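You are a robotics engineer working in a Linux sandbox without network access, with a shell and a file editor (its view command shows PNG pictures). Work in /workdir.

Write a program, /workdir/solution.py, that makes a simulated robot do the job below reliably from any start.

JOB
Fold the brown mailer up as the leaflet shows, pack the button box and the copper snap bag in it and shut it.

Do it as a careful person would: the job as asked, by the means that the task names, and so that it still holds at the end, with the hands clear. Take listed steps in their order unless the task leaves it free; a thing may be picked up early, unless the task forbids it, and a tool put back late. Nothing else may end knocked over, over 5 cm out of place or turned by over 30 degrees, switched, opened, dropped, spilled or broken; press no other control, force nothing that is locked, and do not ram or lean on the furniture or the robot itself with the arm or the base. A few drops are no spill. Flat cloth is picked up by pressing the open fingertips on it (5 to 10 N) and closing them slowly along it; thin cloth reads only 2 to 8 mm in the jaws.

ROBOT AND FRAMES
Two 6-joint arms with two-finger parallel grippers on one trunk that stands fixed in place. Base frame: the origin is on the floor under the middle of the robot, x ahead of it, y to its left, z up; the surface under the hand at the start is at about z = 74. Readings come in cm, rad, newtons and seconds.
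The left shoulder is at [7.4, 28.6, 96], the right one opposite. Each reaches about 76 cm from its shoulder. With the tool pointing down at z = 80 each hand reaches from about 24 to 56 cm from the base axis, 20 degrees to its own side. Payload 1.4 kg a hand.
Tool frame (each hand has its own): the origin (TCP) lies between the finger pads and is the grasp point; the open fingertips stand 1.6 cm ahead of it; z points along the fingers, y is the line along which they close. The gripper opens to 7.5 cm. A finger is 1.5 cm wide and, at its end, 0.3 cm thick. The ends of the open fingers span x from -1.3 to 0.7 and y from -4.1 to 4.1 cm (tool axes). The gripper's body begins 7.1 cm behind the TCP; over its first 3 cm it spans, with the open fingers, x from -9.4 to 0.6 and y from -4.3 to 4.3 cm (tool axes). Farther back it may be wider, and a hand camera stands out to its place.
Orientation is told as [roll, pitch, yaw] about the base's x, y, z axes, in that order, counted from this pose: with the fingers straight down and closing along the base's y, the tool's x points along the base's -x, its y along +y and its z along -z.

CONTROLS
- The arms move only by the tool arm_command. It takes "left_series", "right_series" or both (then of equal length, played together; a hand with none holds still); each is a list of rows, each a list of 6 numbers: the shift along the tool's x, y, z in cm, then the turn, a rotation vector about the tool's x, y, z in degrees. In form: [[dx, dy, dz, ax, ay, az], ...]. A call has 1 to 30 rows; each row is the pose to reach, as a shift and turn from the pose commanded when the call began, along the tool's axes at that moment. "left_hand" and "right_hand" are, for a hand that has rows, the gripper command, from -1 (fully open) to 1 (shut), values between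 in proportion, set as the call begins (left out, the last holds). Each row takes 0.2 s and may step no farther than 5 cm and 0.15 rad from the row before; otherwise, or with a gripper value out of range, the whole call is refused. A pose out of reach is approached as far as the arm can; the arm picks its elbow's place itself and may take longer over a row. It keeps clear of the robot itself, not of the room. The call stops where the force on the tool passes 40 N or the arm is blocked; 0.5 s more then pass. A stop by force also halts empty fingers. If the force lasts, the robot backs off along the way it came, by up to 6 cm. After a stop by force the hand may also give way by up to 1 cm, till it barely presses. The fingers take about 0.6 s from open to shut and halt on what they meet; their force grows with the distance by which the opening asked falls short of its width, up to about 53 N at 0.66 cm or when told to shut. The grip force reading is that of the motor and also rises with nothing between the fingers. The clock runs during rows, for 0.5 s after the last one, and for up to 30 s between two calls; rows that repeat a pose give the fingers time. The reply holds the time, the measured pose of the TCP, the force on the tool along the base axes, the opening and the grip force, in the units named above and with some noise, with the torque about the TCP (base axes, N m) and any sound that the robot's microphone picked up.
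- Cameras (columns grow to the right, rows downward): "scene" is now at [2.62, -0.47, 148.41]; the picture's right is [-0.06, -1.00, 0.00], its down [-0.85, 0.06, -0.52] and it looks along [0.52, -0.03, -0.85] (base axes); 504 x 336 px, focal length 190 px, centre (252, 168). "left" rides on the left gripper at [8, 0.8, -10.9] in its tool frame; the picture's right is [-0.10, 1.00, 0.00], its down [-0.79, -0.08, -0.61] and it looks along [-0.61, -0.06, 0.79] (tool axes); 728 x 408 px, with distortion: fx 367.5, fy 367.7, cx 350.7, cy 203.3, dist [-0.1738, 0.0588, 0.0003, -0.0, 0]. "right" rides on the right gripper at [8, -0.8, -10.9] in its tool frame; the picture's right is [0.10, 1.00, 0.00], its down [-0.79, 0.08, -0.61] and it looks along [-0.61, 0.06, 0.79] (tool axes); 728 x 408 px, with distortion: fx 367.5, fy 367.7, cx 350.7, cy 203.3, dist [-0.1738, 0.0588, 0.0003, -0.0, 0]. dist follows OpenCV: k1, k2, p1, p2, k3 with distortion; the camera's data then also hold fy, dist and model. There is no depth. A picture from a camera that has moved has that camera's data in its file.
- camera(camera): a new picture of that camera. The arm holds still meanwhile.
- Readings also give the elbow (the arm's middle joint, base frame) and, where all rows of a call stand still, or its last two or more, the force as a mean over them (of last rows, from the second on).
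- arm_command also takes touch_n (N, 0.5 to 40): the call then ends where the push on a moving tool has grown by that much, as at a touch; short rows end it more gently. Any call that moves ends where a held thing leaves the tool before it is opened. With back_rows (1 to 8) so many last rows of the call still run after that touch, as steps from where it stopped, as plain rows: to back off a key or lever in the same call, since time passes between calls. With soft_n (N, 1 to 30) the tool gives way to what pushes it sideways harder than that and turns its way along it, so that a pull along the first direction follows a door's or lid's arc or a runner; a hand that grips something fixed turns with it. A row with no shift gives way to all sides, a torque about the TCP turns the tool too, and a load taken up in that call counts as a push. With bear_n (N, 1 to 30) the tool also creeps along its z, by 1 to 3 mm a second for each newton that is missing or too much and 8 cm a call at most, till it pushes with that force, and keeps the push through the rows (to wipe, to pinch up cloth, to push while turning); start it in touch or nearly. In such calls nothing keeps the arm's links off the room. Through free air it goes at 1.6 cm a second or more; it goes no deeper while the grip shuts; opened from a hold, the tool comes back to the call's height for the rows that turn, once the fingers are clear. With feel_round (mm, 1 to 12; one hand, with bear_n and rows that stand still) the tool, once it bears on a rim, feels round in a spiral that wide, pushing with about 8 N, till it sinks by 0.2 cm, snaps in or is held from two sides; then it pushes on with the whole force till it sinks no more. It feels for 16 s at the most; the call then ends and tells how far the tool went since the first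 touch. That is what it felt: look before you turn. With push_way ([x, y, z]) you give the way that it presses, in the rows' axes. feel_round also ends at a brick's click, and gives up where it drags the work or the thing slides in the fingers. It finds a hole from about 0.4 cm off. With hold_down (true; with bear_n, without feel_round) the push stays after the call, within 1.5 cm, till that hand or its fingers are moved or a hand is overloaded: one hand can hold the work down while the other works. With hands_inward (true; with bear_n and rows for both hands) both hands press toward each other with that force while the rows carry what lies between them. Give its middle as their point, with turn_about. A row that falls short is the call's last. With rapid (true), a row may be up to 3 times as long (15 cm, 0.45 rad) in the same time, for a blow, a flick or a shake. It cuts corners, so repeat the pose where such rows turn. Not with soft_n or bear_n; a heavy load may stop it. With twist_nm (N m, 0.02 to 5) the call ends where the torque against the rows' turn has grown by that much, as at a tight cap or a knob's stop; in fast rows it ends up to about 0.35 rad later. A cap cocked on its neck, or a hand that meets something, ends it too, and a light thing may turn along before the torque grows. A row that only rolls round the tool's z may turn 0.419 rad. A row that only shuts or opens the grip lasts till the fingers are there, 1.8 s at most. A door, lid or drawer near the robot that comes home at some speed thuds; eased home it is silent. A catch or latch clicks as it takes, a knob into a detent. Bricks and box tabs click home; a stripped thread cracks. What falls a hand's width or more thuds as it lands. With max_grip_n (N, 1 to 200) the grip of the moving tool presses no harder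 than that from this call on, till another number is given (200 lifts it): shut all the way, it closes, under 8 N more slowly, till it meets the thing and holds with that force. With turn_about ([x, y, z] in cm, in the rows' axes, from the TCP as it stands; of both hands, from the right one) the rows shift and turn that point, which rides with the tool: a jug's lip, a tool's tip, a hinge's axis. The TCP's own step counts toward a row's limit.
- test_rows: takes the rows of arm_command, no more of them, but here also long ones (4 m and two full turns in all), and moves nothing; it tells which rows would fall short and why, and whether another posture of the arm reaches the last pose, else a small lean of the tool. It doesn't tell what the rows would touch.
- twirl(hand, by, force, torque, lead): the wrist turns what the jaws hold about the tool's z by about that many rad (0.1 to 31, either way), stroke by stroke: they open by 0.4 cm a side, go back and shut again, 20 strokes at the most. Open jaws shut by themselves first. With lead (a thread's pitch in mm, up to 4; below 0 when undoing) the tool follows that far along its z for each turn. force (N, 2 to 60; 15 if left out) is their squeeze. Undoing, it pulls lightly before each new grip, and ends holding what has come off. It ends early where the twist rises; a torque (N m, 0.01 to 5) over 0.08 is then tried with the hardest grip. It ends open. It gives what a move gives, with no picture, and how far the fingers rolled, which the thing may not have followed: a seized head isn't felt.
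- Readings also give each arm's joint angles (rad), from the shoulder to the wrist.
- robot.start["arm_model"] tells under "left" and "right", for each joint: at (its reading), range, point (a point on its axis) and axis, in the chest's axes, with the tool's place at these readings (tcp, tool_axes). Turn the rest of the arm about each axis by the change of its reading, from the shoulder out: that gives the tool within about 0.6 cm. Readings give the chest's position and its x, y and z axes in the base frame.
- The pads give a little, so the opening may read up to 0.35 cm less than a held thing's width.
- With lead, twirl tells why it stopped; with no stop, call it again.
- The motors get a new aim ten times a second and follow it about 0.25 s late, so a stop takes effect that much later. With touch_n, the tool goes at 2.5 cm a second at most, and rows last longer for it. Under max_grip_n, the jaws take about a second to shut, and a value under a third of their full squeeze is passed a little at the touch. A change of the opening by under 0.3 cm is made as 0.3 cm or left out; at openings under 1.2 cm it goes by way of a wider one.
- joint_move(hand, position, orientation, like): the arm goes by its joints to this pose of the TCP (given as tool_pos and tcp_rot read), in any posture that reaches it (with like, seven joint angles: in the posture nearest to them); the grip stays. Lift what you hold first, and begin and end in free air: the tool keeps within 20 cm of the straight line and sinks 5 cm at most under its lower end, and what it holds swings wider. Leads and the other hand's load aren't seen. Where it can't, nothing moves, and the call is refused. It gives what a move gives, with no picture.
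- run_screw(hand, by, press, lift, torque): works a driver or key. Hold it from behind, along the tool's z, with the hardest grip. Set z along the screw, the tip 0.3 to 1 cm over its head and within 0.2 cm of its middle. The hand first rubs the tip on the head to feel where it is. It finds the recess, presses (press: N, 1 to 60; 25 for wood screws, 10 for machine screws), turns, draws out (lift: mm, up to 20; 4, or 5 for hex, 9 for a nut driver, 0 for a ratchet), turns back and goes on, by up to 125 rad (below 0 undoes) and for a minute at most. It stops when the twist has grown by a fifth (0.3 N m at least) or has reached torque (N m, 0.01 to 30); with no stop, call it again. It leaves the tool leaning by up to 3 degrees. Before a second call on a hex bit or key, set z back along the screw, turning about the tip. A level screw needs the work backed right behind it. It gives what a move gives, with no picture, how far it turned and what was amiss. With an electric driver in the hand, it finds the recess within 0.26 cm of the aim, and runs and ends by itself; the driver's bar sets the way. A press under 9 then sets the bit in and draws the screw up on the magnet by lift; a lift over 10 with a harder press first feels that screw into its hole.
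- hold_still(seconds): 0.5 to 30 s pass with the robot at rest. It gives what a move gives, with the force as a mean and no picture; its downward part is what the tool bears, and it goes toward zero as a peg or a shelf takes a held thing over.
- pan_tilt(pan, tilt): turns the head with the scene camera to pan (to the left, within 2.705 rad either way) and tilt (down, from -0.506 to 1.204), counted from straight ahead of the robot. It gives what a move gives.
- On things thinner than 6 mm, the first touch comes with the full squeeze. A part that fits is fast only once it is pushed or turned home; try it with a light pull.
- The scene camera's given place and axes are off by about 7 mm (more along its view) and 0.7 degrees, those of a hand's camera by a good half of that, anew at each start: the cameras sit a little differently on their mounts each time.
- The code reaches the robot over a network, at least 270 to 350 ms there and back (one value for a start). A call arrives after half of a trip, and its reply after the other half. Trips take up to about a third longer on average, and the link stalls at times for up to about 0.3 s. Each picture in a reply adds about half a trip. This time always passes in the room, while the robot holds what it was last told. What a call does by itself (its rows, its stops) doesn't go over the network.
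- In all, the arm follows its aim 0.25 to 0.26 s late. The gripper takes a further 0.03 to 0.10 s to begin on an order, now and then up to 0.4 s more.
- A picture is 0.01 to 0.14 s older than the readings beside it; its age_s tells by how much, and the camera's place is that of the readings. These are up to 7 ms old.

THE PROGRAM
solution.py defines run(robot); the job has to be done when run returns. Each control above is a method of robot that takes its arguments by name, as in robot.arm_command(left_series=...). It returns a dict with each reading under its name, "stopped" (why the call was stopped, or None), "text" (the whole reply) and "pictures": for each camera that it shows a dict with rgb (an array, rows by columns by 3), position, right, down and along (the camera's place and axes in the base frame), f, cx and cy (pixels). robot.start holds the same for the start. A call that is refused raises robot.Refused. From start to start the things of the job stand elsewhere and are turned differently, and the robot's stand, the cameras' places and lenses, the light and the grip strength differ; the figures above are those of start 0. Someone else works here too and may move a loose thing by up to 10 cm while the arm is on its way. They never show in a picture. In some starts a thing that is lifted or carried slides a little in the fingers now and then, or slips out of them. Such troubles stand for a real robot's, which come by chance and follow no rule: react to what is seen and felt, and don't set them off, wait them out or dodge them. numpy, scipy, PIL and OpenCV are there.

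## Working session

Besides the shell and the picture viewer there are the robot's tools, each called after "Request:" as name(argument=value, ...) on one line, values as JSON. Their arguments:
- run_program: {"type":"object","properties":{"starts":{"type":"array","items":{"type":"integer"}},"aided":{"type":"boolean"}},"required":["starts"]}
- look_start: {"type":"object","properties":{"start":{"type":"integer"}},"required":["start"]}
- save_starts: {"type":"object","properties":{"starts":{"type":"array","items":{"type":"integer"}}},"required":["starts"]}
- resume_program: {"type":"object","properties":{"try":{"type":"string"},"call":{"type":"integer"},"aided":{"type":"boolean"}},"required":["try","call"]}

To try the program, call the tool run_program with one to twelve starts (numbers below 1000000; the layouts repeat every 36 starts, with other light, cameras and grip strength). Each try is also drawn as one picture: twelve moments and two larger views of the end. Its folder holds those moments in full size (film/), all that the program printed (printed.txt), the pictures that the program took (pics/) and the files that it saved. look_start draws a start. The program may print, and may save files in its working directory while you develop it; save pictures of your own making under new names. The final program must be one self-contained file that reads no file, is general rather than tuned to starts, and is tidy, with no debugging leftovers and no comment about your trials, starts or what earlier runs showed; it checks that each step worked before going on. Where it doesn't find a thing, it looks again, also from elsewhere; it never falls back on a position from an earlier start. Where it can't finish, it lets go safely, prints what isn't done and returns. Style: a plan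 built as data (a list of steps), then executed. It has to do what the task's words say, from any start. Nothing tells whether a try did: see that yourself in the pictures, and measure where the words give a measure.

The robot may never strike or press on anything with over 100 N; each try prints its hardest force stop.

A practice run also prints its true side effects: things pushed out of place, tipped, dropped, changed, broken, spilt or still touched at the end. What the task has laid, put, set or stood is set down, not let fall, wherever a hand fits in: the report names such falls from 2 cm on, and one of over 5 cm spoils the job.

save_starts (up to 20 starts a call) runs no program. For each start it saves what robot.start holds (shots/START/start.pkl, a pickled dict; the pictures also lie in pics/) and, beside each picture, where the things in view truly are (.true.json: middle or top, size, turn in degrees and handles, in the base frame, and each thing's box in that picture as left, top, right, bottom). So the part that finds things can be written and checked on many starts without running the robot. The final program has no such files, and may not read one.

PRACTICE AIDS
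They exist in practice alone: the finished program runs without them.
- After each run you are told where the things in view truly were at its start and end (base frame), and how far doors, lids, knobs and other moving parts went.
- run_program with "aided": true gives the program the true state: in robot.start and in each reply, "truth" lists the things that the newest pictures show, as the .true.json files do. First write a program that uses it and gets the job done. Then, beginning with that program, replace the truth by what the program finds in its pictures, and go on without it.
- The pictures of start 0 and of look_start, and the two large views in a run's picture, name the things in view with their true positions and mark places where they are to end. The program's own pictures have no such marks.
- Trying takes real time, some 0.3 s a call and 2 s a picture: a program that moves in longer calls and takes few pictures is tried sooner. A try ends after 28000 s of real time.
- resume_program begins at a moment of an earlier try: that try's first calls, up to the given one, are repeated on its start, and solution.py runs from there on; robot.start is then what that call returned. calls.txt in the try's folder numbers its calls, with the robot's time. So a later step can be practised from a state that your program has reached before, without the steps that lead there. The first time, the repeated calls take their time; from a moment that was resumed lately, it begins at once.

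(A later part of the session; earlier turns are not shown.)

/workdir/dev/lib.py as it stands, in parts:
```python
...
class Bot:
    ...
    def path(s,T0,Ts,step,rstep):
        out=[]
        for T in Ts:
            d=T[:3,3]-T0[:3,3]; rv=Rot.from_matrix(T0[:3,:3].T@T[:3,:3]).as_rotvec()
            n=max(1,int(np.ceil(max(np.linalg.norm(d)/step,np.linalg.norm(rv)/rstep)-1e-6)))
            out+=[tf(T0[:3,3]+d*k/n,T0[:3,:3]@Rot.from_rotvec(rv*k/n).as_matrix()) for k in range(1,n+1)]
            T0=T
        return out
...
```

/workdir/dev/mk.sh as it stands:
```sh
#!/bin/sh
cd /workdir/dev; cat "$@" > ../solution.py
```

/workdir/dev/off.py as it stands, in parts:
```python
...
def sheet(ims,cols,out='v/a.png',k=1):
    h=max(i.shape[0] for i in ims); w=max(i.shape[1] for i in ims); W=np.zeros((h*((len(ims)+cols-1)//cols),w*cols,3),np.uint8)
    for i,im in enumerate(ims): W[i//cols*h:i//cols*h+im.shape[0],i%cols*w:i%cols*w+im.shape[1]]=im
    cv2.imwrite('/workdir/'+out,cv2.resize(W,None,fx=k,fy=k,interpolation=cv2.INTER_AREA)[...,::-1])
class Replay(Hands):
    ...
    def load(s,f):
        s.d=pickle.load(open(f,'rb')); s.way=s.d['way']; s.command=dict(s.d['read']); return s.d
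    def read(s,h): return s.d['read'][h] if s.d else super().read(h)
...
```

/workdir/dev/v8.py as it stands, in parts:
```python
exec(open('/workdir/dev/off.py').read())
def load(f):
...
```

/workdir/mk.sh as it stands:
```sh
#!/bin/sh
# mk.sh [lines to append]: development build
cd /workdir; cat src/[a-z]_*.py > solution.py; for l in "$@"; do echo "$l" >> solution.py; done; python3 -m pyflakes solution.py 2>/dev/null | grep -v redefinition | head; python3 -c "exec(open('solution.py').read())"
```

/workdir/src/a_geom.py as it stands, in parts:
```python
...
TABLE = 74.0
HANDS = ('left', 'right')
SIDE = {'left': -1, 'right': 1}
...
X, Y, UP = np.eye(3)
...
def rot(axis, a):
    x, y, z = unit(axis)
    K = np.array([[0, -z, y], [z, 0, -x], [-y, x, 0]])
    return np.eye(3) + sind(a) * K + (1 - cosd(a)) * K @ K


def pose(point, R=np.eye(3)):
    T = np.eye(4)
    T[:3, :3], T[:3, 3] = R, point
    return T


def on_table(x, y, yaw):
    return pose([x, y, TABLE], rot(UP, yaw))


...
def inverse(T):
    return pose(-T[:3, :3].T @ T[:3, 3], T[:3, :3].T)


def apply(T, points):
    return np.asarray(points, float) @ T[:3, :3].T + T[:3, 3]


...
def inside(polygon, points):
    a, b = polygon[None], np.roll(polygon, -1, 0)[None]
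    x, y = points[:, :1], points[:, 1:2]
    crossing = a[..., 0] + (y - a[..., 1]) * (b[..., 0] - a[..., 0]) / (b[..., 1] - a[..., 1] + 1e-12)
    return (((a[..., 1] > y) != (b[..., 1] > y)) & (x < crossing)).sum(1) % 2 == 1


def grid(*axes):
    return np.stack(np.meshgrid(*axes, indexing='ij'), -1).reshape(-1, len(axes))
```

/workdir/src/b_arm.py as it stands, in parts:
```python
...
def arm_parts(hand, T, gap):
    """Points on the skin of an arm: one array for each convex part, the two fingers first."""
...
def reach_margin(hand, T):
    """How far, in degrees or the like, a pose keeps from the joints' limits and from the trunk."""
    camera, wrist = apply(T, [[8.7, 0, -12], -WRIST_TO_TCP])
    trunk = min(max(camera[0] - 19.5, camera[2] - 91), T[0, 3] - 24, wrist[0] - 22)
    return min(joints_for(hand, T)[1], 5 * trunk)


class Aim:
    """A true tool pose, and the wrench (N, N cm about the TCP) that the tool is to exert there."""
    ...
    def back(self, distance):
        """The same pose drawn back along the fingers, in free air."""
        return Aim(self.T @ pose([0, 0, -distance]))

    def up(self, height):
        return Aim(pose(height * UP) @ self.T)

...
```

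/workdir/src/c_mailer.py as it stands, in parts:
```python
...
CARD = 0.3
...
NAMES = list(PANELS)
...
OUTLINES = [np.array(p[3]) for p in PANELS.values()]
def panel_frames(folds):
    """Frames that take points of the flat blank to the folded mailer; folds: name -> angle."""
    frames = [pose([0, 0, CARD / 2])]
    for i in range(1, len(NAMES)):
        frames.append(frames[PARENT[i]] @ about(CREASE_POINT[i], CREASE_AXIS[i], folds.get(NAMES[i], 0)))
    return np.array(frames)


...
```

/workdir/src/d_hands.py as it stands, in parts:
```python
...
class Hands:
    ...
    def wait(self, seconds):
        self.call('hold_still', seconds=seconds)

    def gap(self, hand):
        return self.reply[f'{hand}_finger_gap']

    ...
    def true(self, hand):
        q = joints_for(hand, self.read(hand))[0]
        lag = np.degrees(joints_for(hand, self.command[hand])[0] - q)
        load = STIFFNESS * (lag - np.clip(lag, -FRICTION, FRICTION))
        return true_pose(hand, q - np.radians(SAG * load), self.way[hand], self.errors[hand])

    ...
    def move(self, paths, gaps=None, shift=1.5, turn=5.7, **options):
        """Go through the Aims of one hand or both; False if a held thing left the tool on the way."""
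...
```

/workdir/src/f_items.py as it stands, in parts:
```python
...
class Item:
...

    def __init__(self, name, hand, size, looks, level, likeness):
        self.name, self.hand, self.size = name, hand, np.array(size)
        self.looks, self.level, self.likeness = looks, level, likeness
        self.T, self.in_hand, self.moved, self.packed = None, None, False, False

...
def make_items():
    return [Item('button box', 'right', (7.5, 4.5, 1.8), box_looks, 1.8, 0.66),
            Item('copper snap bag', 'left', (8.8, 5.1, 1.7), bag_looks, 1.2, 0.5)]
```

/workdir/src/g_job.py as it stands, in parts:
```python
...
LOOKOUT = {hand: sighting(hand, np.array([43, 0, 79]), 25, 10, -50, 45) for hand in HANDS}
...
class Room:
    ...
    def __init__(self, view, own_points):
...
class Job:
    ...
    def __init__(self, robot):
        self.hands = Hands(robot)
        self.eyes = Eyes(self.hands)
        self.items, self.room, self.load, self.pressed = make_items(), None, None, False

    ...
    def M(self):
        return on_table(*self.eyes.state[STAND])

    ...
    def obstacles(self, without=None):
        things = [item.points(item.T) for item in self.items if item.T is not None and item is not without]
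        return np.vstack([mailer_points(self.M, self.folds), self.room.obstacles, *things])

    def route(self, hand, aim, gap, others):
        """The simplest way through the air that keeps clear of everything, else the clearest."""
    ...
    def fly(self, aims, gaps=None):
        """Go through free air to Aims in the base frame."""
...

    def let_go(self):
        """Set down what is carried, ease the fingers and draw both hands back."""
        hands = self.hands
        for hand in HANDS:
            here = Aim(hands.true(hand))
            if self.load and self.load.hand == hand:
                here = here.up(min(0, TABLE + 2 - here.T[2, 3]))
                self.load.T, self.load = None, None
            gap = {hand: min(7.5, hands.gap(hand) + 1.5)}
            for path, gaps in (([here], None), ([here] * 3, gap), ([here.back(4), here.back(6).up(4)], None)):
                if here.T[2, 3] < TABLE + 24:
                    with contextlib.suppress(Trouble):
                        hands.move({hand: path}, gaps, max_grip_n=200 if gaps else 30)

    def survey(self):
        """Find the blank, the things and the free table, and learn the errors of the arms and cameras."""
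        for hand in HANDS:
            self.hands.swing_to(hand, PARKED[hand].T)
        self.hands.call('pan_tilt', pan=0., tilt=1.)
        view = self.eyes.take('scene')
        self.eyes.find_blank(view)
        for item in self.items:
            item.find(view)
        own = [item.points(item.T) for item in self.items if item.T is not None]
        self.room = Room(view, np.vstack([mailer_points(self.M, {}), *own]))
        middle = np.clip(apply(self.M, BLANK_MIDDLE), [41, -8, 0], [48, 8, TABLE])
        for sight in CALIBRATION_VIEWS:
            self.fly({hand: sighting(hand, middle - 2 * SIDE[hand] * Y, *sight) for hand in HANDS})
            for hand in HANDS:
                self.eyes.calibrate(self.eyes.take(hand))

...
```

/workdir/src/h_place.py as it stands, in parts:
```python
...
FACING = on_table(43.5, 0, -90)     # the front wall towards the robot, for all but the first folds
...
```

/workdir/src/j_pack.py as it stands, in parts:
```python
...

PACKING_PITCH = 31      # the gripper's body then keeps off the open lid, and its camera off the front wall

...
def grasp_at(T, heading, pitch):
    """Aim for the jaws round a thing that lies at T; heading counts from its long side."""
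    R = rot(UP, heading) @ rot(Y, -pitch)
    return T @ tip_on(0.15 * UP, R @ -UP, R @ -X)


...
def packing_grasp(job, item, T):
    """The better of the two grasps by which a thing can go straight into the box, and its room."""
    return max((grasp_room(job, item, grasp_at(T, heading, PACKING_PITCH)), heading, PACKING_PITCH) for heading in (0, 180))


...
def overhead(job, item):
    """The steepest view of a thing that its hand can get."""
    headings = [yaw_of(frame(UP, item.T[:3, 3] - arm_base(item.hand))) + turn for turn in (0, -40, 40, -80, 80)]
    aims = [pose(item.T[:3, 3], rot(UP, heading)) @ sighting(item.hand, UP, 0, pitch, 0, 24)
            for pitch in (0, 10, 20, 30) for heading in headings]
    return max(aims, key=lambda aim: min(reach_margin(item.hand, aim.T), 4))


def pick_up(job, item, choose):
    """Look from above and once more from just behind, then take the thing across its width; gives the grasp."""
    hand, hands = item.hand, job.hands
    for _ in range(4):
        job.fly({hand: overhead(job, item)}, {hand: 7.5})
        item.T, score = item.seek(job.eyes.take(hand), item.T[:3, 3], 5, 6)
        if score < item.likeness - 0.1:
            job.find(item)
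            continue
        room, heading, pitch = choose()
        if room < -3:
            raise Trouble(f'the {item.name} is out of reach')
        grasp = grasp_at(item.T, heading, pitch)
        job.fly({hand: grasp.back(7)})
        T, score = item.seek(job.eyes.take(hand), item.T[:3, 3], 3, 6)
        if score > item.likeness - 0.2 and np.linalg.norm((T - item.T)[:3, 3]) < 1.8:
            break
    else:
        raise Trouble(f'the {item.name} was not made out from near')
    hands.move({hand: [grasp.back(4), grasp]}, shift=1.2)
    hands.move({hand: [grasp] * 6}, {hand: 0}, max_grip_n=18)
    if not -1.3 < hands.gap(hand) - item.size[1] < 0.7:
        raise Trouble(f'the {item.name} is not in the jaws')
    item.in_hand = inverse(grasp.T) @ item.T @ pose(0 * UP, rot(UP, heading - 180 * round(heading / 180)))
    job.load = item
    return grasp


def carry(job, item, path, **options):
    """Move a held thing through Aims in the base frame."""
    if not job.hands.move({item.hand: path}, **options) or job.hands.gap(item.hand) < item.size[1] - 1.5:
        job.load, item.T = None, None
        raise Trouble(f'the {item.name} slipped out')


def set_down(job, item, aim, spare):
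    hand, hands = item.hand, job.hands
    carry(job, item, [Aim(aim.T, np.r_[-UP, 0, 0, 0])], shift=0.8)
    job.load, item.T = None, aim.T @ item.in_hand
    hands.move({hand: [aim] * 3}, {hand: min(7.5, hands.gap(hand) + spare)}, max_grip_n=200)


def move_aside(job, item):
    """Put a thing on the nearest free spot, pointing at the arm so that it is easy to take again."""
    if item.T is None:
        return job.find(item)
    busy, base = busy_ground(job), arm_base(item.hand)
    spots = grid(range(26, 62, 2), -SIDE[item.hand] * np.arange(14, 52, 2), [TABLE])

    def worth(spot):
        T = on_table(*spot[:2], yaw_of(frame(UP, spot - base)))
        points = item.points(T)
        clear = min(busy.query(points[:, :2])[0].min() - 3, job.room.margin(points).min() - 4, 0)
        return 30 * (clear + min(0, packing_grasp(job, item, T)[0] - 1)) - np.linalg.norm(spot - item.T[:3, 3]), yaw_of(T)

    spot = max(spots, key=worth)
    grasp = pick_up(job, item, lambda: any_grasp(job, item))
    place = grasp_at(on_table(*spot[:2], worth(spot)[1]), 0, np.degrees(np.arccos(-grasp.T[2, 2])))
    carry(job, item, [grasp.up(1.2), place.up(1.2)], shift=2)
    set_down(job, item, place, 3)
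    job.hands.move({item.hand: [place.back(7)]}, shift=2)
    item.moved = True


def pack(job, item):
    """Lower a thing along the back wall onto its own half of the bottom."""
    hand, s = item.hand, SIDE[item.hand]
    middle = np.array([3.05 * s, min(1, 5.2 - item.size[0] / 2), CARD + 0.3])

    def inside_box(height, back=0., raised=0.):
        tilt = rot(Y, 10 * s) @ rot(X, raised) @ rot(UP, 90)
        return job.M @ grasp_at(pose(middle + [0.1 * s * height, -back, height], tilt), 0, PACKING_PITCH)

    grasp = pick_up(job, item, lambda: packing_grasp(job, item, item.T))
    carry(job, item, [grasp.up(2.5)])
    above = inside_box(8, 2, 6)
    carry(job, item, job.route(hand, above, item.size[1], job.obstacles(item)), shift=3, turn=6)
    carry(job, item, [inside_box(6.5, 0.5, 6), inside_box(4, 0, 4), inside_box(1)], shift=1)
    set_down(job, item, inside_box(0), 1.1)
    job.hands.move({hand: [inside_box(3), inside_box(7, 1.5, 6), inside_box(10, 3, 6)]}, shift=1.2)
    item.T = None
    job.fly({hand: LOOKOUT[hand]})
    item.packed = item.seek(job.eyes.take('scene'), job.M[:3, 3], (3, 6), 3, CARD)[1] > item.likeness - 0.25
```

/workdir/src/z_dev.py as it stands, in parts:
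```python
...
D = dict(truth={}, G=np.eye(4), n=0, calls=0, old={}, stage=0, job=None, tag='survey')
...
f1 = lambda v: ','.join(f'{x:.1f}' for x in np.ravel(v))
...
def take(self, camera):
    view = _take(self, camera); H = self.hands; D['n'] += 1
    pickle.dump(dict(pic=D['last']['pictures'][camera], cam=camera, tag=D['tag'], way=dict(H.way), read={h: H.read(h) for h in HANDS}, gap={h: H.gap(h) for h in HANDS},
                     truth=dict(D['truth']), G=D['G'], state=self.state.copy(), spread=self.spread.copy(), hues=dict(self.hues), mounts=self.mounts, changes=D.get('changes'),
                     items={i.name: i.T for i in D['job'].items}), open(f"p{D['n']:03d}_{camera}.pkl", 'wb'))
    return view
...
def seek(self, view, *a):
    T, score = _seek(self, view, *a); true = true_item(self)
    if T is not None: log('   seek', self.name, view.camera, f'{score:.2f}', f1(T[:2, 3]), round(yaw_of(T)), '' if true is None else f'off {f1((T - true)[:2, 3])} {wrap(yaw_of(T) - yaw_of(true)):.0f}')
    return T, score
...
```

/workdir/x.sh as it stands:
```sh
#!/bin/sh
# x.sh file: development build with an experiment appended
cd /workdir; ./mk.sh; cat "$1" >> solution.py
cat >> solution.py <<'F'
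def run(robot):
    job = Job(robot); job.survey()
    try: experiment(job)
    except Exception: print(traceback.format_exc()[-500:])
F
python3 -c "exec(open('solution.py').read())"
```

```bash
cd /workdir && cat > dev/x2.py <<'E'
def experiment(job):
    item=job.items[1]; hand=item.hand; hands=job.hands
    def note(t):
        b=D['truth'][item.name]; Mi=inverse(job.M)@D['G']
        print(t,hands.gap(hand),hands.reply[hand+'_grasp_force'],'tip',f1(apply(inverse(job.M)@hands.true(hand),[0,0,1.6])),'mid',f1(apply(Mi,b['centre'])),*[f1(apply(Mi,c)) for c in b.get('corners',[])])
    job.fly({hand: overhead(job, item)}, {hand: 7.5})
    item.T, score = item.seek(job.eyes.take(hand), item.T[:3, 3], 5, 6)
    room, heading, pitch = packing_grasp(job, item, item.T)
    grasp = grasp_at(item.T, heading, pitch)
    job.fly({hand: grasp.back(7)})
    hands.move({hand: [grasp.back(4), grasp]}, shift=1.2)
    hands.move({hand: [grasp] * 4}, {hand: 2}); note('2')
    hands.move({hand: [grasp] * 6}, {hand: 0}, max_grip_n=18); note('shut'); job.eyes.take(hand)
    hands.move({hand: [grasp.up(9)]}); note('up'); job.eyes.take(hand); job.eyes.take('scene'); hands.wait(3); note('wait')
    s=SIDE[hand]; item.in_hand = inverse(grasp.T) @ item.T; job.load=item
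    middle = np.array([3.05 * s, min(1, 5.2 - item.size[0] / 2), CARD + 0.3])
    def inside_box(height, back=0., raised=0.):
        tilt = rot(Y, 10 * s) @ rot(X, raised) @ rot(UP, 90)
        return job.M @ grasp_at(pose(middle + [0.1 * s * height, -back, height], tilt), 0, PACKING_PITCH)
    above = inside_box(11, 2, 6)
    hands.move({hand: job.route(hand, above, 1, job.obstacles(item))}, shift=3, turn=6); note('above'); job.eyes.take(hand); job.eyes.take('right')
    for a in [inside_box(6.5, 0.5, 6), inside_box(4, 0, 4), inside_box(0.3)]:
        hands.move({hand:[a]},shift=1); note('in')
    hands.move({hand:[a]*3},{hand:4},max_grip_n=200); note('open'); job.eyes.take(hand)
    hands.move({hand: [inside_box(3), inside_box(7, 1.5, 6), inside_box(10, 3, 6)]}, shift=1.2); note('out'); job.eyes.take(hand)
    job.load=None; job.fly({hand: LOOKOUT[hand]}); job.eyes.take(hand);  print(item.seek(job.eyes.take('scene'), job.M[:3, 3], (3, 6), 3, CARD)[1])
E
./x.sh dev/x2.py
```

```text
(no output)
```

Request:
resume_program(try="077_start7", call=293, aided=true)

```text
start 7: the program ran to its end; ended at 653 s after 24 calls; force stops 0; side effects: none; picture: runs/085_start7/film.png
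truly, at the start (base frame, cm): brown mailer middle [39.3, 2.5, 74.1], turned -97.0 degrees; button box middle [40.6, -31.0, 74.9], turned -57.0 degrees; brown mailer inside top [39.7, 2.4, 74.3], turned -97.0 degrees; copper snap bag middle [45.5, 36.6, 74.9], turned 73.0 degrees; brown mailer right front ear middle [30.0, -7.2, 74.1], turned to -0.0 degrees (shut 90.0, open 0.0); brown mailer front wall middle [31.2, 3.5, 74.1], turned to 0.0 degrees (shut 90.0, open 0.0); brown mailer right outer wall middle [37.9, -9.3, 74.1], turned to -0.0 degrees (shut 90.0, open 0.0); brown mailer left front ear middle [32.7, 14.2, 74.1], turned to -0.0 degrees (shut 90.0, open 0.0); brown mailer right wall top middle [37.4, -12.7, 74.1], turned to -0.0 degrees (shut 90.0, open 0.0); brown mailer right inner wall middle [37.0, -16.0, 74.1], turned to -0.0 degrees (shut 90.0, open 0.0); brown mailer left outer wall middle [40.8, 14.3, 74.1], turned to -0.0 degrees (shut 90.0, open 0.0); brown mailer left wall top middle [41.3, 17.7, 74.1], turned to -0.0 degrees (shut 90.0, open 0.0); brown mailer left inner wall middle [41.7, 20.9, 74.1], turned to -0.0 degrees (shut 90.0, open 0.0); brown mailer right back ear middle [46.0, -9.2, 74.1], turned to 0.0 degrees (shut 90.0, open 0.0); brown mailer left back ear middle [48.7, 12.1, 74.1], turned to 0.0 degrees (shut 90.0, open 0.0); brown mailer back wall middle [47.5, 1.5, 74.1], turned to -0.0 degrees (shut 90.0, open 0.0)
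truly, at the end (base frame, cm): brown mailer middle [42.7, -0.6, 74.1], turned -91.0 degrees; button box middle [43.2, -3.1, 75.2], turned -4.0 degrees; brown mailer inside top [43.1, -0.6, 74.3], turned -91.0 degrees; copper snap bag middle [43.3, 3.2, 75.4]; brown mailer right lid wing middle [48.0, -10.6, 85.2], turned to 1.3 degrees (shut 90.0, open 0.0); brown mailer left lid wing middle [48.2, 9.2, 85.2], turned to 1.1 degrees (shut 90.0, open 0.0); brown mailer left wall top middle [42.8, 7.9, 80.3], turned to 89.9 degrees (shut 90.0, open 0.0); brown mailer right wall top middle [42.7, -9.1, 80.3], turned to 90.0 degrees (shut 90.0, open 0.0); brown mailer tuck flap middle [47.8, -0.7, 92.8], turned to 15.1 degrees (shut 90.0, open 0.0); brown mailer left outer wall middle [42.8, 8.2, 77.2], turned to 89.5 degrees (shut 90.0, open 0.0); brown mailer right outer wall middle [42.6, -9.5, 77.2], turned to 89.5 degrees (shut 90.0, open 0.0); brown mailer left inner wall middle [42.8, 7.5, 77.3], turned to 89.4 degrees (shut 90.0, open 0.0); brown mailer right inner wall middle [42.7, -8.8, 77.3], turned to 89.3 degrees (shut 90.0, open 0.0); brown mailer lid middle [48.2, -0.7, 85.2], turned to -1.5 degrees (shut 90.0, open 0.0); brown mailer front wall middle [37.6, -0.6, 77.2], turned to 90.3 degrees (shut 90.0, open 0.0); brown mailer back wall middle [47.9, -0.7, 77.2], turned to 89.2 degrees (shut 90.0, open 0.0)
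truly, parts that move: brown mailer right front ear turns from 90 (shut) to 0 (open) degrees: -0 at the start, -0 to -0 on the way, -0 at the end; brown mailer front wall turns from 90 (shut) to 0 (open) degrees: 0 at the start, 0 to 90.3 on the way, 90.3 at the end; brown mailer right outer wall turns from 90 (shut) to 0 (open) degrees: -0 at the start, -0 to 89.5 on the way, 89.5 at the end; brown mailer left front ear turns from 90 (shut) to 0 (open) degrees: -0 at the start, -0 to 89.4 on the way, 89.4 at the end; brown mailer right wall top turns from 90 (shut) to 0 (open) degrees: -0 at the start, -0 to 90 on the way, 90 at the end; brown mailer right inner wall turns from 90 (shut) to 0 (open) degrees: -0 at the start, -0 to 89.3 on the way, 89.3 at the end; brown mailer left outer wall turns from 90 (shut) to 0 (open) degrees: -0 at the start, -0 to 89.5 on the way, 89.5 at the end; brown mailer left wall top turns from 90 (shut) to 0 (open) degrees: -0 at the start, -0 to 89.9 on the way, 89.9 at the end
2 2.02 1.1 tip -38.1,3.8,0.4 mid -38.1,4.1,1.0 -34.2,6.9,0.9 -39.5,8.8,0.8 -41.2,0.9,0.3 -37.5,-0.5,0.4
shut 0.36 20.4 tip -38.1,3.8,0.5 mid -38.1,4.0,1.2 -34.6,6.3,1.0 -39.5,8.0,1.3 -40.2,0.7,0.2 -38.5,-0.1,0.3
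up 0.36 20.4 tip -38.0,3.6,9.3 mid -38.0,3.8,10.1 -34.6,6.2,10.1 -39.6,7.8,10.2 -40.0,0.5,9.0 -38.3,-0.3,9.1
wait 0.35 19.7 tip -38.0,3.6,9.4 mid -38.0,4.0,10.2 -34.6,6.5,10.0 -39.6,7.9,10.4 -40.0,0.5,9.0 -38.3,-0.1,9.1
above 0.35 19.0 tip -4.5,-1.6,11.8 mid -4.9,-1.5,12.5 -2.3,2.0,12.9 -7.6,1.7,12.6 -5.6,-5.6,13.0 -3.8,-5.3,11.2
in 0.35 19.4 tip -4.2,-0.4,6.9 mid -4.5,-0.2,7.6 -3.4,-4.1,6.3 -2.0,3.1,7.7 -7.3,3.0,7.6 -5.4,-4.4,8.2
in 0.35 20.0 tip -3.7,0.5,4.8 mid -4.1,0.5,5.5 -3.0,-3.3,4.3 -1.6,3.9,5.6 -6.8,3.8,5.4 -4.9,-3.5,6.2
in 0.35 19.6 tip -3.4,0.5,1.1 mid -3.8,0.6,1.8 -2.7,-3.3,0.9 -1.1,3.8,1.8 -6.3,4.0,1.5 -4.7,-3.3,2.8
open 3.95 0.0 tip -3.1,0.8,1.2 mid -4.3,0.7,1.5 -1.5,4.2,1.5 -6.9,4.5,1.2 -5.7,-3.4,0.5 -2.6,-3.5,1.4
out 3.95 0.1 tip -4.1,-2.3,11.0 mid -4.5,0.7,1.4 -1.4,4.4,1.2 -6.9,4.8,1.2 -6.7,-3.5,0.8 -2.6,-3.7,1.3
0.50081944
```

```bash
cd /workdir && cat > dev/pk.py <<'E'
# pk.py run [from to] : montage of the pictures saved by the hook
exec(open('/workdir/dev/off.py').read())
r=glob.glob('/workdir/runs/'+sys.argv[1]+'*')[0]; fs=sorted(glob.glob(r+'/p*.pkl')); fs=eval('fs['+sys.argv[2]+']') if len(sys.argv)>2 else fs
ims=[]
for f in fs:
    d=pickle.load(open(f,'rb')); im=d['pic']['rgb']
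    im=cv2.resize(im[30:234,70:434],None,fx=2,fy=2,interpolation=cv2.INTER_CUBIC) if d['cam']=='scene' else im[::-1,::-1].copy()
    cv2.putText(im,os.path.basename(f)[:-4],(5,20),0,.7,(0,255,0),2); ims.append(im)
sheet(ims,3 if len(ims)>4 else 2,k=.7 if len(ims)>4 else 1)
E
python3 dev/pk.py 085 1:; cut -c1-150 runs/085*/log.txt | tail -14
```

```text
296 618 l11 -39.1,2.1,7.5 g7.5 F6 |  
297 620 l7 -38.1,4.0,0.1 g7.5 F4 |  
298 622 l4 -38.1,3.8,0.4 g2.0 F3 | bag=46.7,37.2,75.0,-81.0 
299 625 l6 -38.1,3.8,0.5 g0.4 F3 | bag=46.6,37.2,75.2,-81.0 
301 628 l6 -37.8,2.8,9.5 g0.4 F4 | bag=46.4,37.1,84.1,-81.0 
304 632 hold_still | bag=46.6,37.1,84.2,-81.0 
305 637 l20 -5.2,-0.8,12.1 g0.3 F6 | bag=42.2,3.8,86.5,-81.0 
308 640 l5 -4.0,-0.2,6.8 g0.3 F6 | bag=43.5,3.5,81.6,-81.0 
309 641 l3 -3.7,0.5,4.7 g0.3 F2 | bag=44.3,3.1,79.5,-81.0 
310 643 l4 -3.3,0.5,0.9 g0.3 F6 | bag=44.4,2.8,75.8,-81.0 
311 644 l3 -3.1,0.8,1.2 g4.0 F3 | M=43.8,-0.3,-91.0 box=44.3,-2.8,75.2,-4.0 bag=44.5,3.3,75.5,-81.0 
313 648 l10 -4.5,-2.5,11.4 g4.0 F3 | bag=44.4,3.5,75.4,-81.0 
315 652 l14 -19.4,-15.2,27.1 g4.0 F1 |  
   seek copper snap bag scene 0.50 44.6,3.7 180 off 0.2,0.2 -99
```

View /workdir/v/a.png

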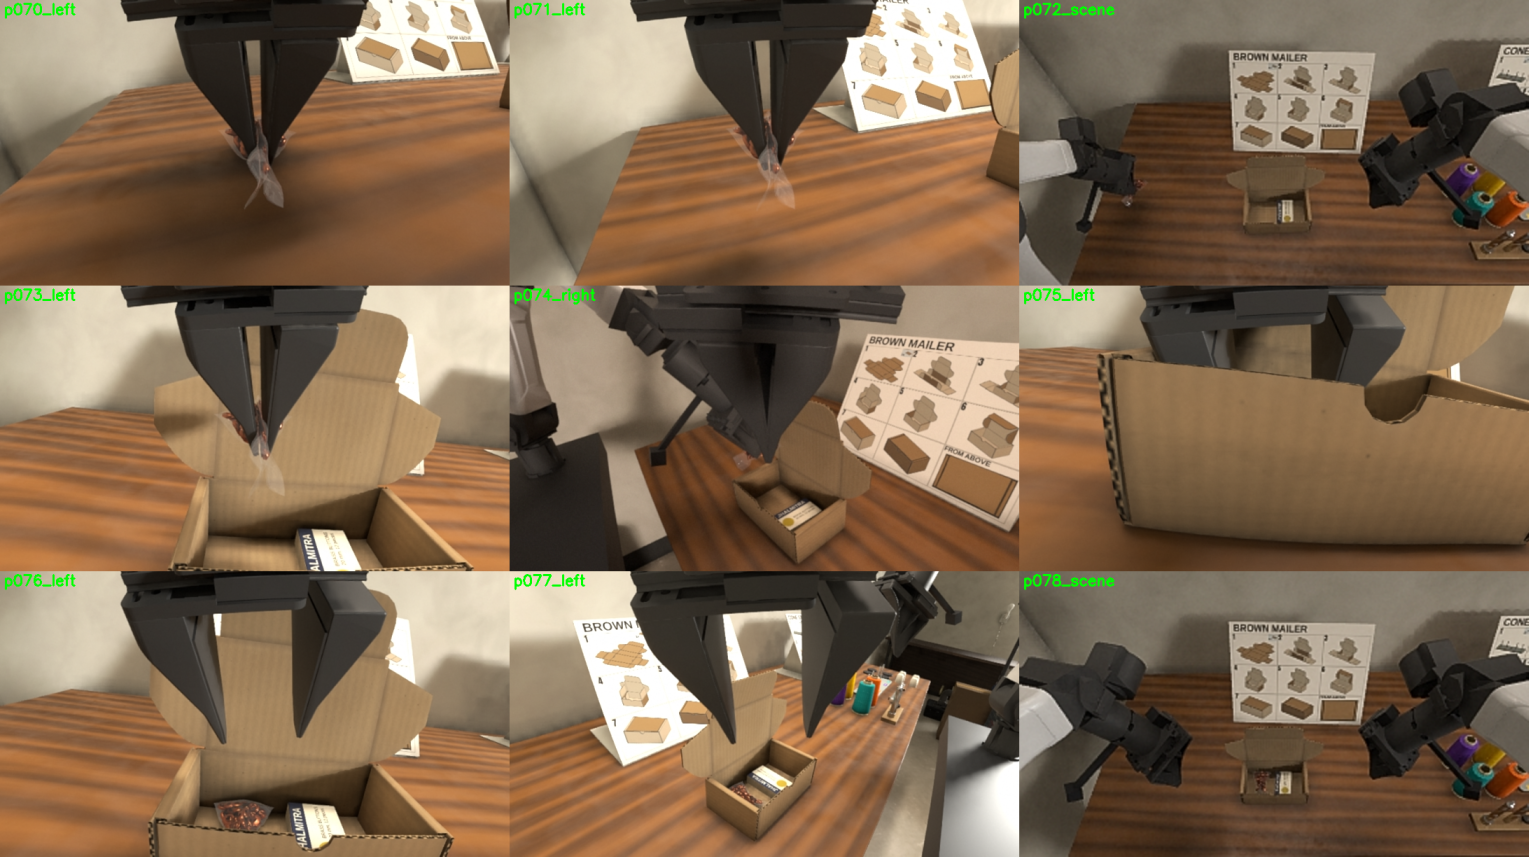

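```bash
cd /workdir && cat > dev/v9.py <<'E'
exec(open('/workdir/dev/off.py').read())
F=dict.fromkeys(NAMES[1:],90.); F.update(lid=-1.5,tuck=20); F['left wing']=F['right wing']=1
fr=panel_frames(F)
g=grid(np.arange(-21.5,22,.2),np.arange(-11.1,27,.2),[0.]); P={n:apply(f,g[inside(o,g)]) for n,f,o in zip(NAMES,fr,OUTLINES)}
T={n:cKDTree(np.vstack([P[k] for k in ks])) for n,ks in dict(side=[k for k in NAMES if 'inner' in k or 'top' in k],front=['front'],back=['back','lid','tuck','left wing','right wing']).items()}
def dense(parts):
    out=[]
    for p in parts:
        i=np.random.RandomState(0).randint(0,len(p),(2,1500)); out+= [p,(p[i[0]]+p[i[1]])/2]
    return np.vstack(out)
for hand,gap,us,v in (('right',5.5,(1.5,2,3.05),1),('left',2.6,(3.3,3.8),.8)):
  s=SIDE[hand]
  for u in us:
    for tilt in (10,5,0,-5):
      for pitch,vv in ((31,v),(31,v-.6),(35,v-.3)):
        o=[]
        for h,back,raised in ((0,0,0),(4,0,4),(6.5,.5,6),(8,2,6)):
            A=grasp_at(pose([u*s,vv-back,.6+h],rot(Y,tilt*s)@rot(X,raised)@rot(UP,90)),0,pitch)
            pts=apply(inverse(FACING),dense(arm_parts(hand,FACING@A.T,gap)[:5]))
            o.append([t.query(pts)[0].min()-.15 for t in T.values()]+[min(reach_margin(hand,on_table(43.5+dx,dy,-90+dz)@A.T) for dx,dy,dz in ((0,0,0),(2,2*s,-6*s),(-2,2*s,-6*s)))])
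        if pitch==31 and vv==v or tilt==0: print(hand,u,tilt,pitch,round(vv,1),np.min(o,0),np.array(o)[:,2])
E
python3 dev/v9.py
```

```text
right 1.5 10 31 1 [ 0.39  1.36  0.61 28.19] [0.61 0.89 0.98 2.32]
right 1.5 5 31 1 [ 1.    1.63  0.62 28.46] [0.62 0.96 1.05 2.32]
right 1.5 0 31 1 [ 1.58  1.87  0.63 28.74] [0.63 1.06 1.15 2.33]
right 1.5 0 31 0.4 [ 1.58  1.37  1.23 25.76] [1.23 1.63 1.72 2.93]
right 1.5 0 35 0.7 [ 1.52  1.12  1.8  25.46] [1.8  2.12 2.22 3.53]
right 1.5 -5 31 1 [ 2.24  1.63  0.62 29.02] [0.62 0.96 1.05 2.31]
right 2 10 31 1 [-0.02  1.36  0.6  27.93] [0.6  0.89 0.98 2.32]
right 2 5 31 1 [ 0.5   1.63  0.62 28.2 ] [0.62 0.96 1.05 2.31]
right 2 0 31 1 [ 1.12  1.87  0.63 28.48] [0.63 1.06 1.15 2.33]
right 2 0 31 0.4 [ 1.12  1.37  1.23 25.5 ] [1.23 1.63 1.72 2.93]
right 2 0 35 0.7 [ 1.03  1.12  1.8  25.2 ] [1.8  2.12 2.22 3.53]
right 2 -5 31 1 [ 1.79  1.63  0.62 28.76] [0.62 0.96 1.05 2.31]
right 3.05 10 31 1 [-0.13  1.46  0.58 27.38] [0.58 0.89 0.98 2.32]
right 3.05 5 31 1 [-0.1   1.67  0.61 27.65] [0.61 0.96 1.05 2.32]
right 3.05 0 31 1 [ 0.33  1.87  0.63 27.93] [0.63 1.06 1.15 2.33]
right 3.05 0 31 0.4 [ 0.33  1.37  1.23 24.95] [1.23 1.63 1.72 2.93]
right 3.05 0 35 0.7 [ 0.11  1.12  1.8  24.65] [1.8  2.12 2.22 3.53]
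right 3.05 -5 31 1 [ 0.92  1.63  0.62 28.21] [0.62 0.97 1.05 2.31]
left 3.3 10 31 0.8 [ 0.15  1.3   0.77 26.25] [0.77 1.08 1.16 2.53]
left 3.3 5 31 0.8 [ 0.66  1.57  0.8  26.53] [0.8  1.15 1.24 2.53]
left 3.3 0 31 0.8 [ 1.26  1.7   0.83 26.81] [0.83 1.25 1.34 2.53]
left 3.3 0 31 0.2 [ 1.26  1.18  1.43 23.82] [1.43 1.82 1.91 3.13]
left 3.3 0 35 0.5 [ 1.18  0.97  2.   23.53] [2.   2.31 2.41 3.73]
left 3.3 -5 31 0.8 [ 1.87  1.57  0.82 27.08] [0.82 1.15 1.24 2.51]
left 3.8 10 31 0.8 [-0.05  1.38  0.76 25.99] [0.76 1.08 1.17 2.53]
left 3.8 5 31 0.8 [ 0.2   1.57  0.8  26.27] [0.8  1.15 1.24 2.53]
left 3.8 0 31 0.8 [ 0.81  1.7   0.83 26.55] [0.83 1.25 1.34 2.53]
left 3.8 0 31 0.2 [ 0.81  1.18  1.42 23.56] [1.42 1.82 1.91 3.13]
left 3.8 0 35 0.5 [ 0.69  0.97  2.   23.27] [2.   2.31 2.41 3.73]
left 3.8 -5 31 0.8 [ 1.42  1.6   0.82 26.82] [0.82 1.15 1.26 2.51]
```

```bash
cd /workdir && awk '/^# roll/,/^>/' runs/077_start19/log.txt | cut -c1-130 | sed -n '1,56p' | grep -v hold_still; grep -c click runs/077_start7/log.txt
```

```text
# roll the right wall in
206 461 l9 -7.9,-4.2,9.1 g2.6 F4 |  
207 463 l6 -3.7,-4.8,4.2 g2.6 F6 |  
208 464 l3 -3.8,-5.3,4.3 g0.3 F3 | fr=89 ba=82 Lou=0 Rfrea=86 M=43.8,-0.7,-91.0 
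209 466 l2 -4.1,-5.3,4.1 g0.3 F13 | fr=90 
210 473 r28 17.4,-1.9,8.6 g5.0 F3 |  
211 476 r14 10.0,-1.5,5.4 g5.0 F7 | Rou=90 Rto=77 Rin=6 Rbaea=90 Rfrea=90 
212 479 r8 9.4,-0.8,4.9 g5.0 F6 | ba=83 Rto=88 Rin=43 
213 480 r2 7.8,-0.3,4.2 g3.8 F5 | Rto=89 Rin=56 
214 482 r2 8.5,-0.2,4.0 g2.7 F5 | ba=84 Lou=1 Rto=90 Rin=72 
215 483 r4 9.0,-0.2,4.1 g1.4 F4 | Rto=68 Rin=112 
216 485 r3 8.0,-0.0,4.4 g0.8 F4 | Rto=60 Rin=119 
217 487 r4 9.9,-0.5,4.1 g1.6 F12 | Rto=84 Rin=97  click
218 489 r4 8.2,-0.7,3.3 g3.0 F1 | ba=88 Rto=83 Rbaea=89 Rfrea=89 
219 490 r4 8.1,-1.4,11.4 g3.0 F3 |  
220 492 l3 -3.5,-5.2,4.7 g0.3 F4 | M=43.7,-0.7,-91.0 
221 493 l2 -3.7,-5.2,4.6 g2.4 F3 | Lou=0 M=43.8,-0.8,-91.0 
222 495 l4 -10.5,-6.1,11.1 g2.4 F4 |  
223 498 l13 -20.3,-14.3,26.7 g0.0 F1 r13 17.1,-14.5,27.0 g0.0 F4 |  
> [227] roll right wall in: 90 83 97 moved 0.1,0.1,0.0  cpu 0.8
# roll the left wall in
247 544 r9 7.8,-4.2,9.1 g2.6 F1 |  
248 546 r6 3.8,-4.8,4.4 g2.6 F3 |  
249 548 r3 3.9,-5.2,4.5 g0.3 F2 | Lfrea=86 Rto=82 M=43.6,-0.7,-92.0 
250 549 r2 4.1,-5.3,4.2 g0.3 F14 | fr=90 
251 555 l27 -17.4,-2.1,8.1 g5.0 F3 |  
252 559 l14 -9.7,-1.6,5.7 g5.0 F6 | Lou=90 Lto=71 Lin=4 Lbaea=90 Lfrea=90 
253 561 l8 -9.0,-0.7,4.9 g5.0 F7 | Lto=100 Lin=25 
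254 563 l2 -7.4,-0.2,4.4 g3.8 F5 | Lin=38 
255 564 l2 -8.1,-0.2,4.3 g2.7 F5 | Lto=99 Lin=54 
256 566 l4 -8.3,-0.2,4.3 g2.2 F4 | Lto=97 Lin=62 
257 567 l3 -7.5,-0.1,4.7 g1.5 F5 | Lto=94 Lin=67 
258 569 l4 -9.3,-0.4,4.8 g2.0 F10 | Lto=92 Lin=69 
259 571 l4 -7.3,-0.1,3.8 g3.0 F5 | Lou=89 Lto=93 Lin=57 Lbaea=89 Lfrea=89 
260 573 l4 -7.9,-1.5,11.2 g3.0 F2 | fr=91 Lou=52 Lto=57 Lin=37 Lbaea=85 Lfrea=87 
261 574 r3 3.6,-5.0,4.8 g0.3 F1 |  
262 576 r2 3.9,-5.2,4.5 g2.4 F2 | fr=90 
263 577 r4 10.5,-6.2,11.0 g2.4 F3 |  
264 581 l12 -18.0,-15.1,27.4 g0.0 F4 r12 19.2,-13.3,26.4 g0.0 F2 |  
> [268] roll left wall in: 52 57 37 moved -0.1,-0.0,-1.0  cpu 0.6
# roll the left wall in
269 587 r9 7.9,-4.2,9.1 g2.6 F4 | ba=89 
270 589 r6 3.8,-4.7,4.5 g2.6 F3 |  
271 590 r3 4.0,-5.4,4.5 g0.3 F4 | Lou=51 M=43.4,-0.7,-93.0 
272 592 r2 4.2,-5.5,4.3 g0.3 F12 |  
273 598 l25 -17.2,-1.5,8.6 g5.0 F2 |  
274 601 l14 -9.2,-1.4,5.5 g5.0 F4 | Lou=90 Lbaea=90 Lfrea=90 
275 604 l8 -9.1,-0.9,4.5 g5.0 F6 | Lou=89 Lto=84 Lin=50 Lbaea=89 Lfrea=89 
276 605 l2 -7.7,-0.3,3.7 g3.8 F5 | Lto=92 Lin=56 
277 607 l2 -8.1,-0.4,3.7 g2.7 F2 | Lto=76 Lin=87 M=43.4,-0.8,-93.0 
278 608 l4 -8.6,-0.3,3.8 g1.4 F1 | Lou=90 Lto=69 Lin=111 Lbaea=90 Lfrea=90 
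279 610 l3 -7.6,-0.1,4.0 g0.9 F5 | Lto=60 Lin=119 
280 612 l4 -9.5,-0.5,3.8 g1.6 F5 | Lto=90 Lin=90  click
281 613 l4 -8.0,-0.6,3.5 g3.0 F4 | Lbaea=89 Lfrea=89 
2
```

```bash
cd /workdir && python3 - <<'E'
s=open('src/f_items.py').read()
s=s.replace('''    def __init__(self, name, hand, size, looks, level, likeness):
        self.name, self.hand, self.size = name, hand, np.array(size)
''','''    def __init__(self, name, hand, size, gaps, berth, looks, level, likeness):
        self.name, self.hand, self.size = name, hand, np.array(size)
        self.gaps, self.berth = gaps, berth     # least and most opening while it is held; its u in the box
''')
s=s.replace("""(7.5, 4.5, 1.8), box_looks""","""(7.5, 4.5, 1.8), (3.4, 5.2), 2.3, box_looks""").replace("(8.8, 5.1, 1.7), bag_looks","(8.8, 5.1, 1.7), (0.17, 2.), -3.5, bag_looks")
open('src/f_items.py','w').write(s)
s=open('src/j_pack.py').read()
s=s.replace("PACKING_PITCH = 31 ","PACKING_PITCH = 33 ")
s=s.replace("if not -1.3 < hands.gap(hand) - item.size[1] < 0.7:","if not item.gaps[0] < hands.gap(hand) < item.gaps[1]:")
s=s.replace("job.hands.gap(item.hand) < item.size[1] - 1.5:","job.hands.gap(item.hand) < item.gaps[0]:")
s=s.replace("def set_down(job, item, aim, spare):","def set_down(job, item, aim, opening):").replace("{hand: min(7.5, hands.gap(hand) + spare)}","{hand: opening}")
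s=s.replace("set_down(job, item, place, 3)","set_down(job, item, place, 7.5)")
s=s.replace("""    hand, s = item.hand, SIDE[item.hand]
    middle = np.array([3.05 * s, min(1, 5.2 - item.size[0] / 2), CARD + 0.3])

    def inside_box(height, back=0., raised=0.):
        tilt = rot(Y, 10 * s) @ rot(X, raised) @ rot(UP, 90)
        return job.M @ grasp_at(pose(middle + [0.1 * s * height, -back, height], tilt), 0, PACKING_PITCH)
""","""    hand = item.hand

    def inside_box(height, back=0., raised=0.):
        tilt = rot(Y, -3 * SIDE[hand]) @ rot(X, raised) @ rot(UP, 90)
        return job.M @ grasp_at(pose([item.berth, 0.45 - back, CARD + 0.2 + height], tilt), 0, PACKING_PITCH)
""")
s=s.replace("""    above = inside_box(8, 2, 6)
    carry(job, item, job.route(hand, above, item.size[1], job.obstacles(item)), shift=3, turn=6)
    carry(job, item, [inside_box(6.5, 0.5, 6), inside_box(4, 0, 4), inside_box(1)], shift=1)
    set_down(job, item, inside_box(0), 1.1)
""","""    carry(job, item, job.route(hand, inside_box(9, 1.5, 6), item.gaps[1], job.obstacles(item)), shift=3, turn=6)
    carry(job, item, [inside_box(7, 0.1, 6), inside_box(4, 0, 4), inside_box(1)], shift=1)
    set_down(job, item, inside_box(0), item.gaps[1] + 0.5)
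""")
open('src/j_pack.py','w').write(s)
s=open('src/g_job.py').read()
a=s.index('    def let_go'); b=s.index('    def survey')
s=s[:a]+'''    def let_go(self):
        """Set down what is carried, ease the fingers and draw back each hand that is near something."""
        hands, tree = self.hands, cKDTree(self.obstacles())
        for hand in HANDS:
            here = Aim(hands.true(hand))
            if self.load and self.load.hand == hand:
                here = here.up(min(0, TABLE + 2 - here.T[2, 3]))
                self.load.T, self.load = None, None
            if min(tree.query(here.T[:3, 3])[0], here.T[2, 3] - TABLE) < 5:
                gap = {hand: min(7.5, hands.gap(hand) + 2)}
                for path, gaps in (([here], None), ([here] * 3, gap), ([here.back(4), here.back(6).up(4)], None)):
                    with contextlib.suppress(Trouble):
                        hands.move({hand: path}, gaps, max_grip_n=200 if gaps else 30)

'''+s[b:]
open('src/g_job.py','w').write(s)
E
./mk.sh
```

```text
(no output)
```

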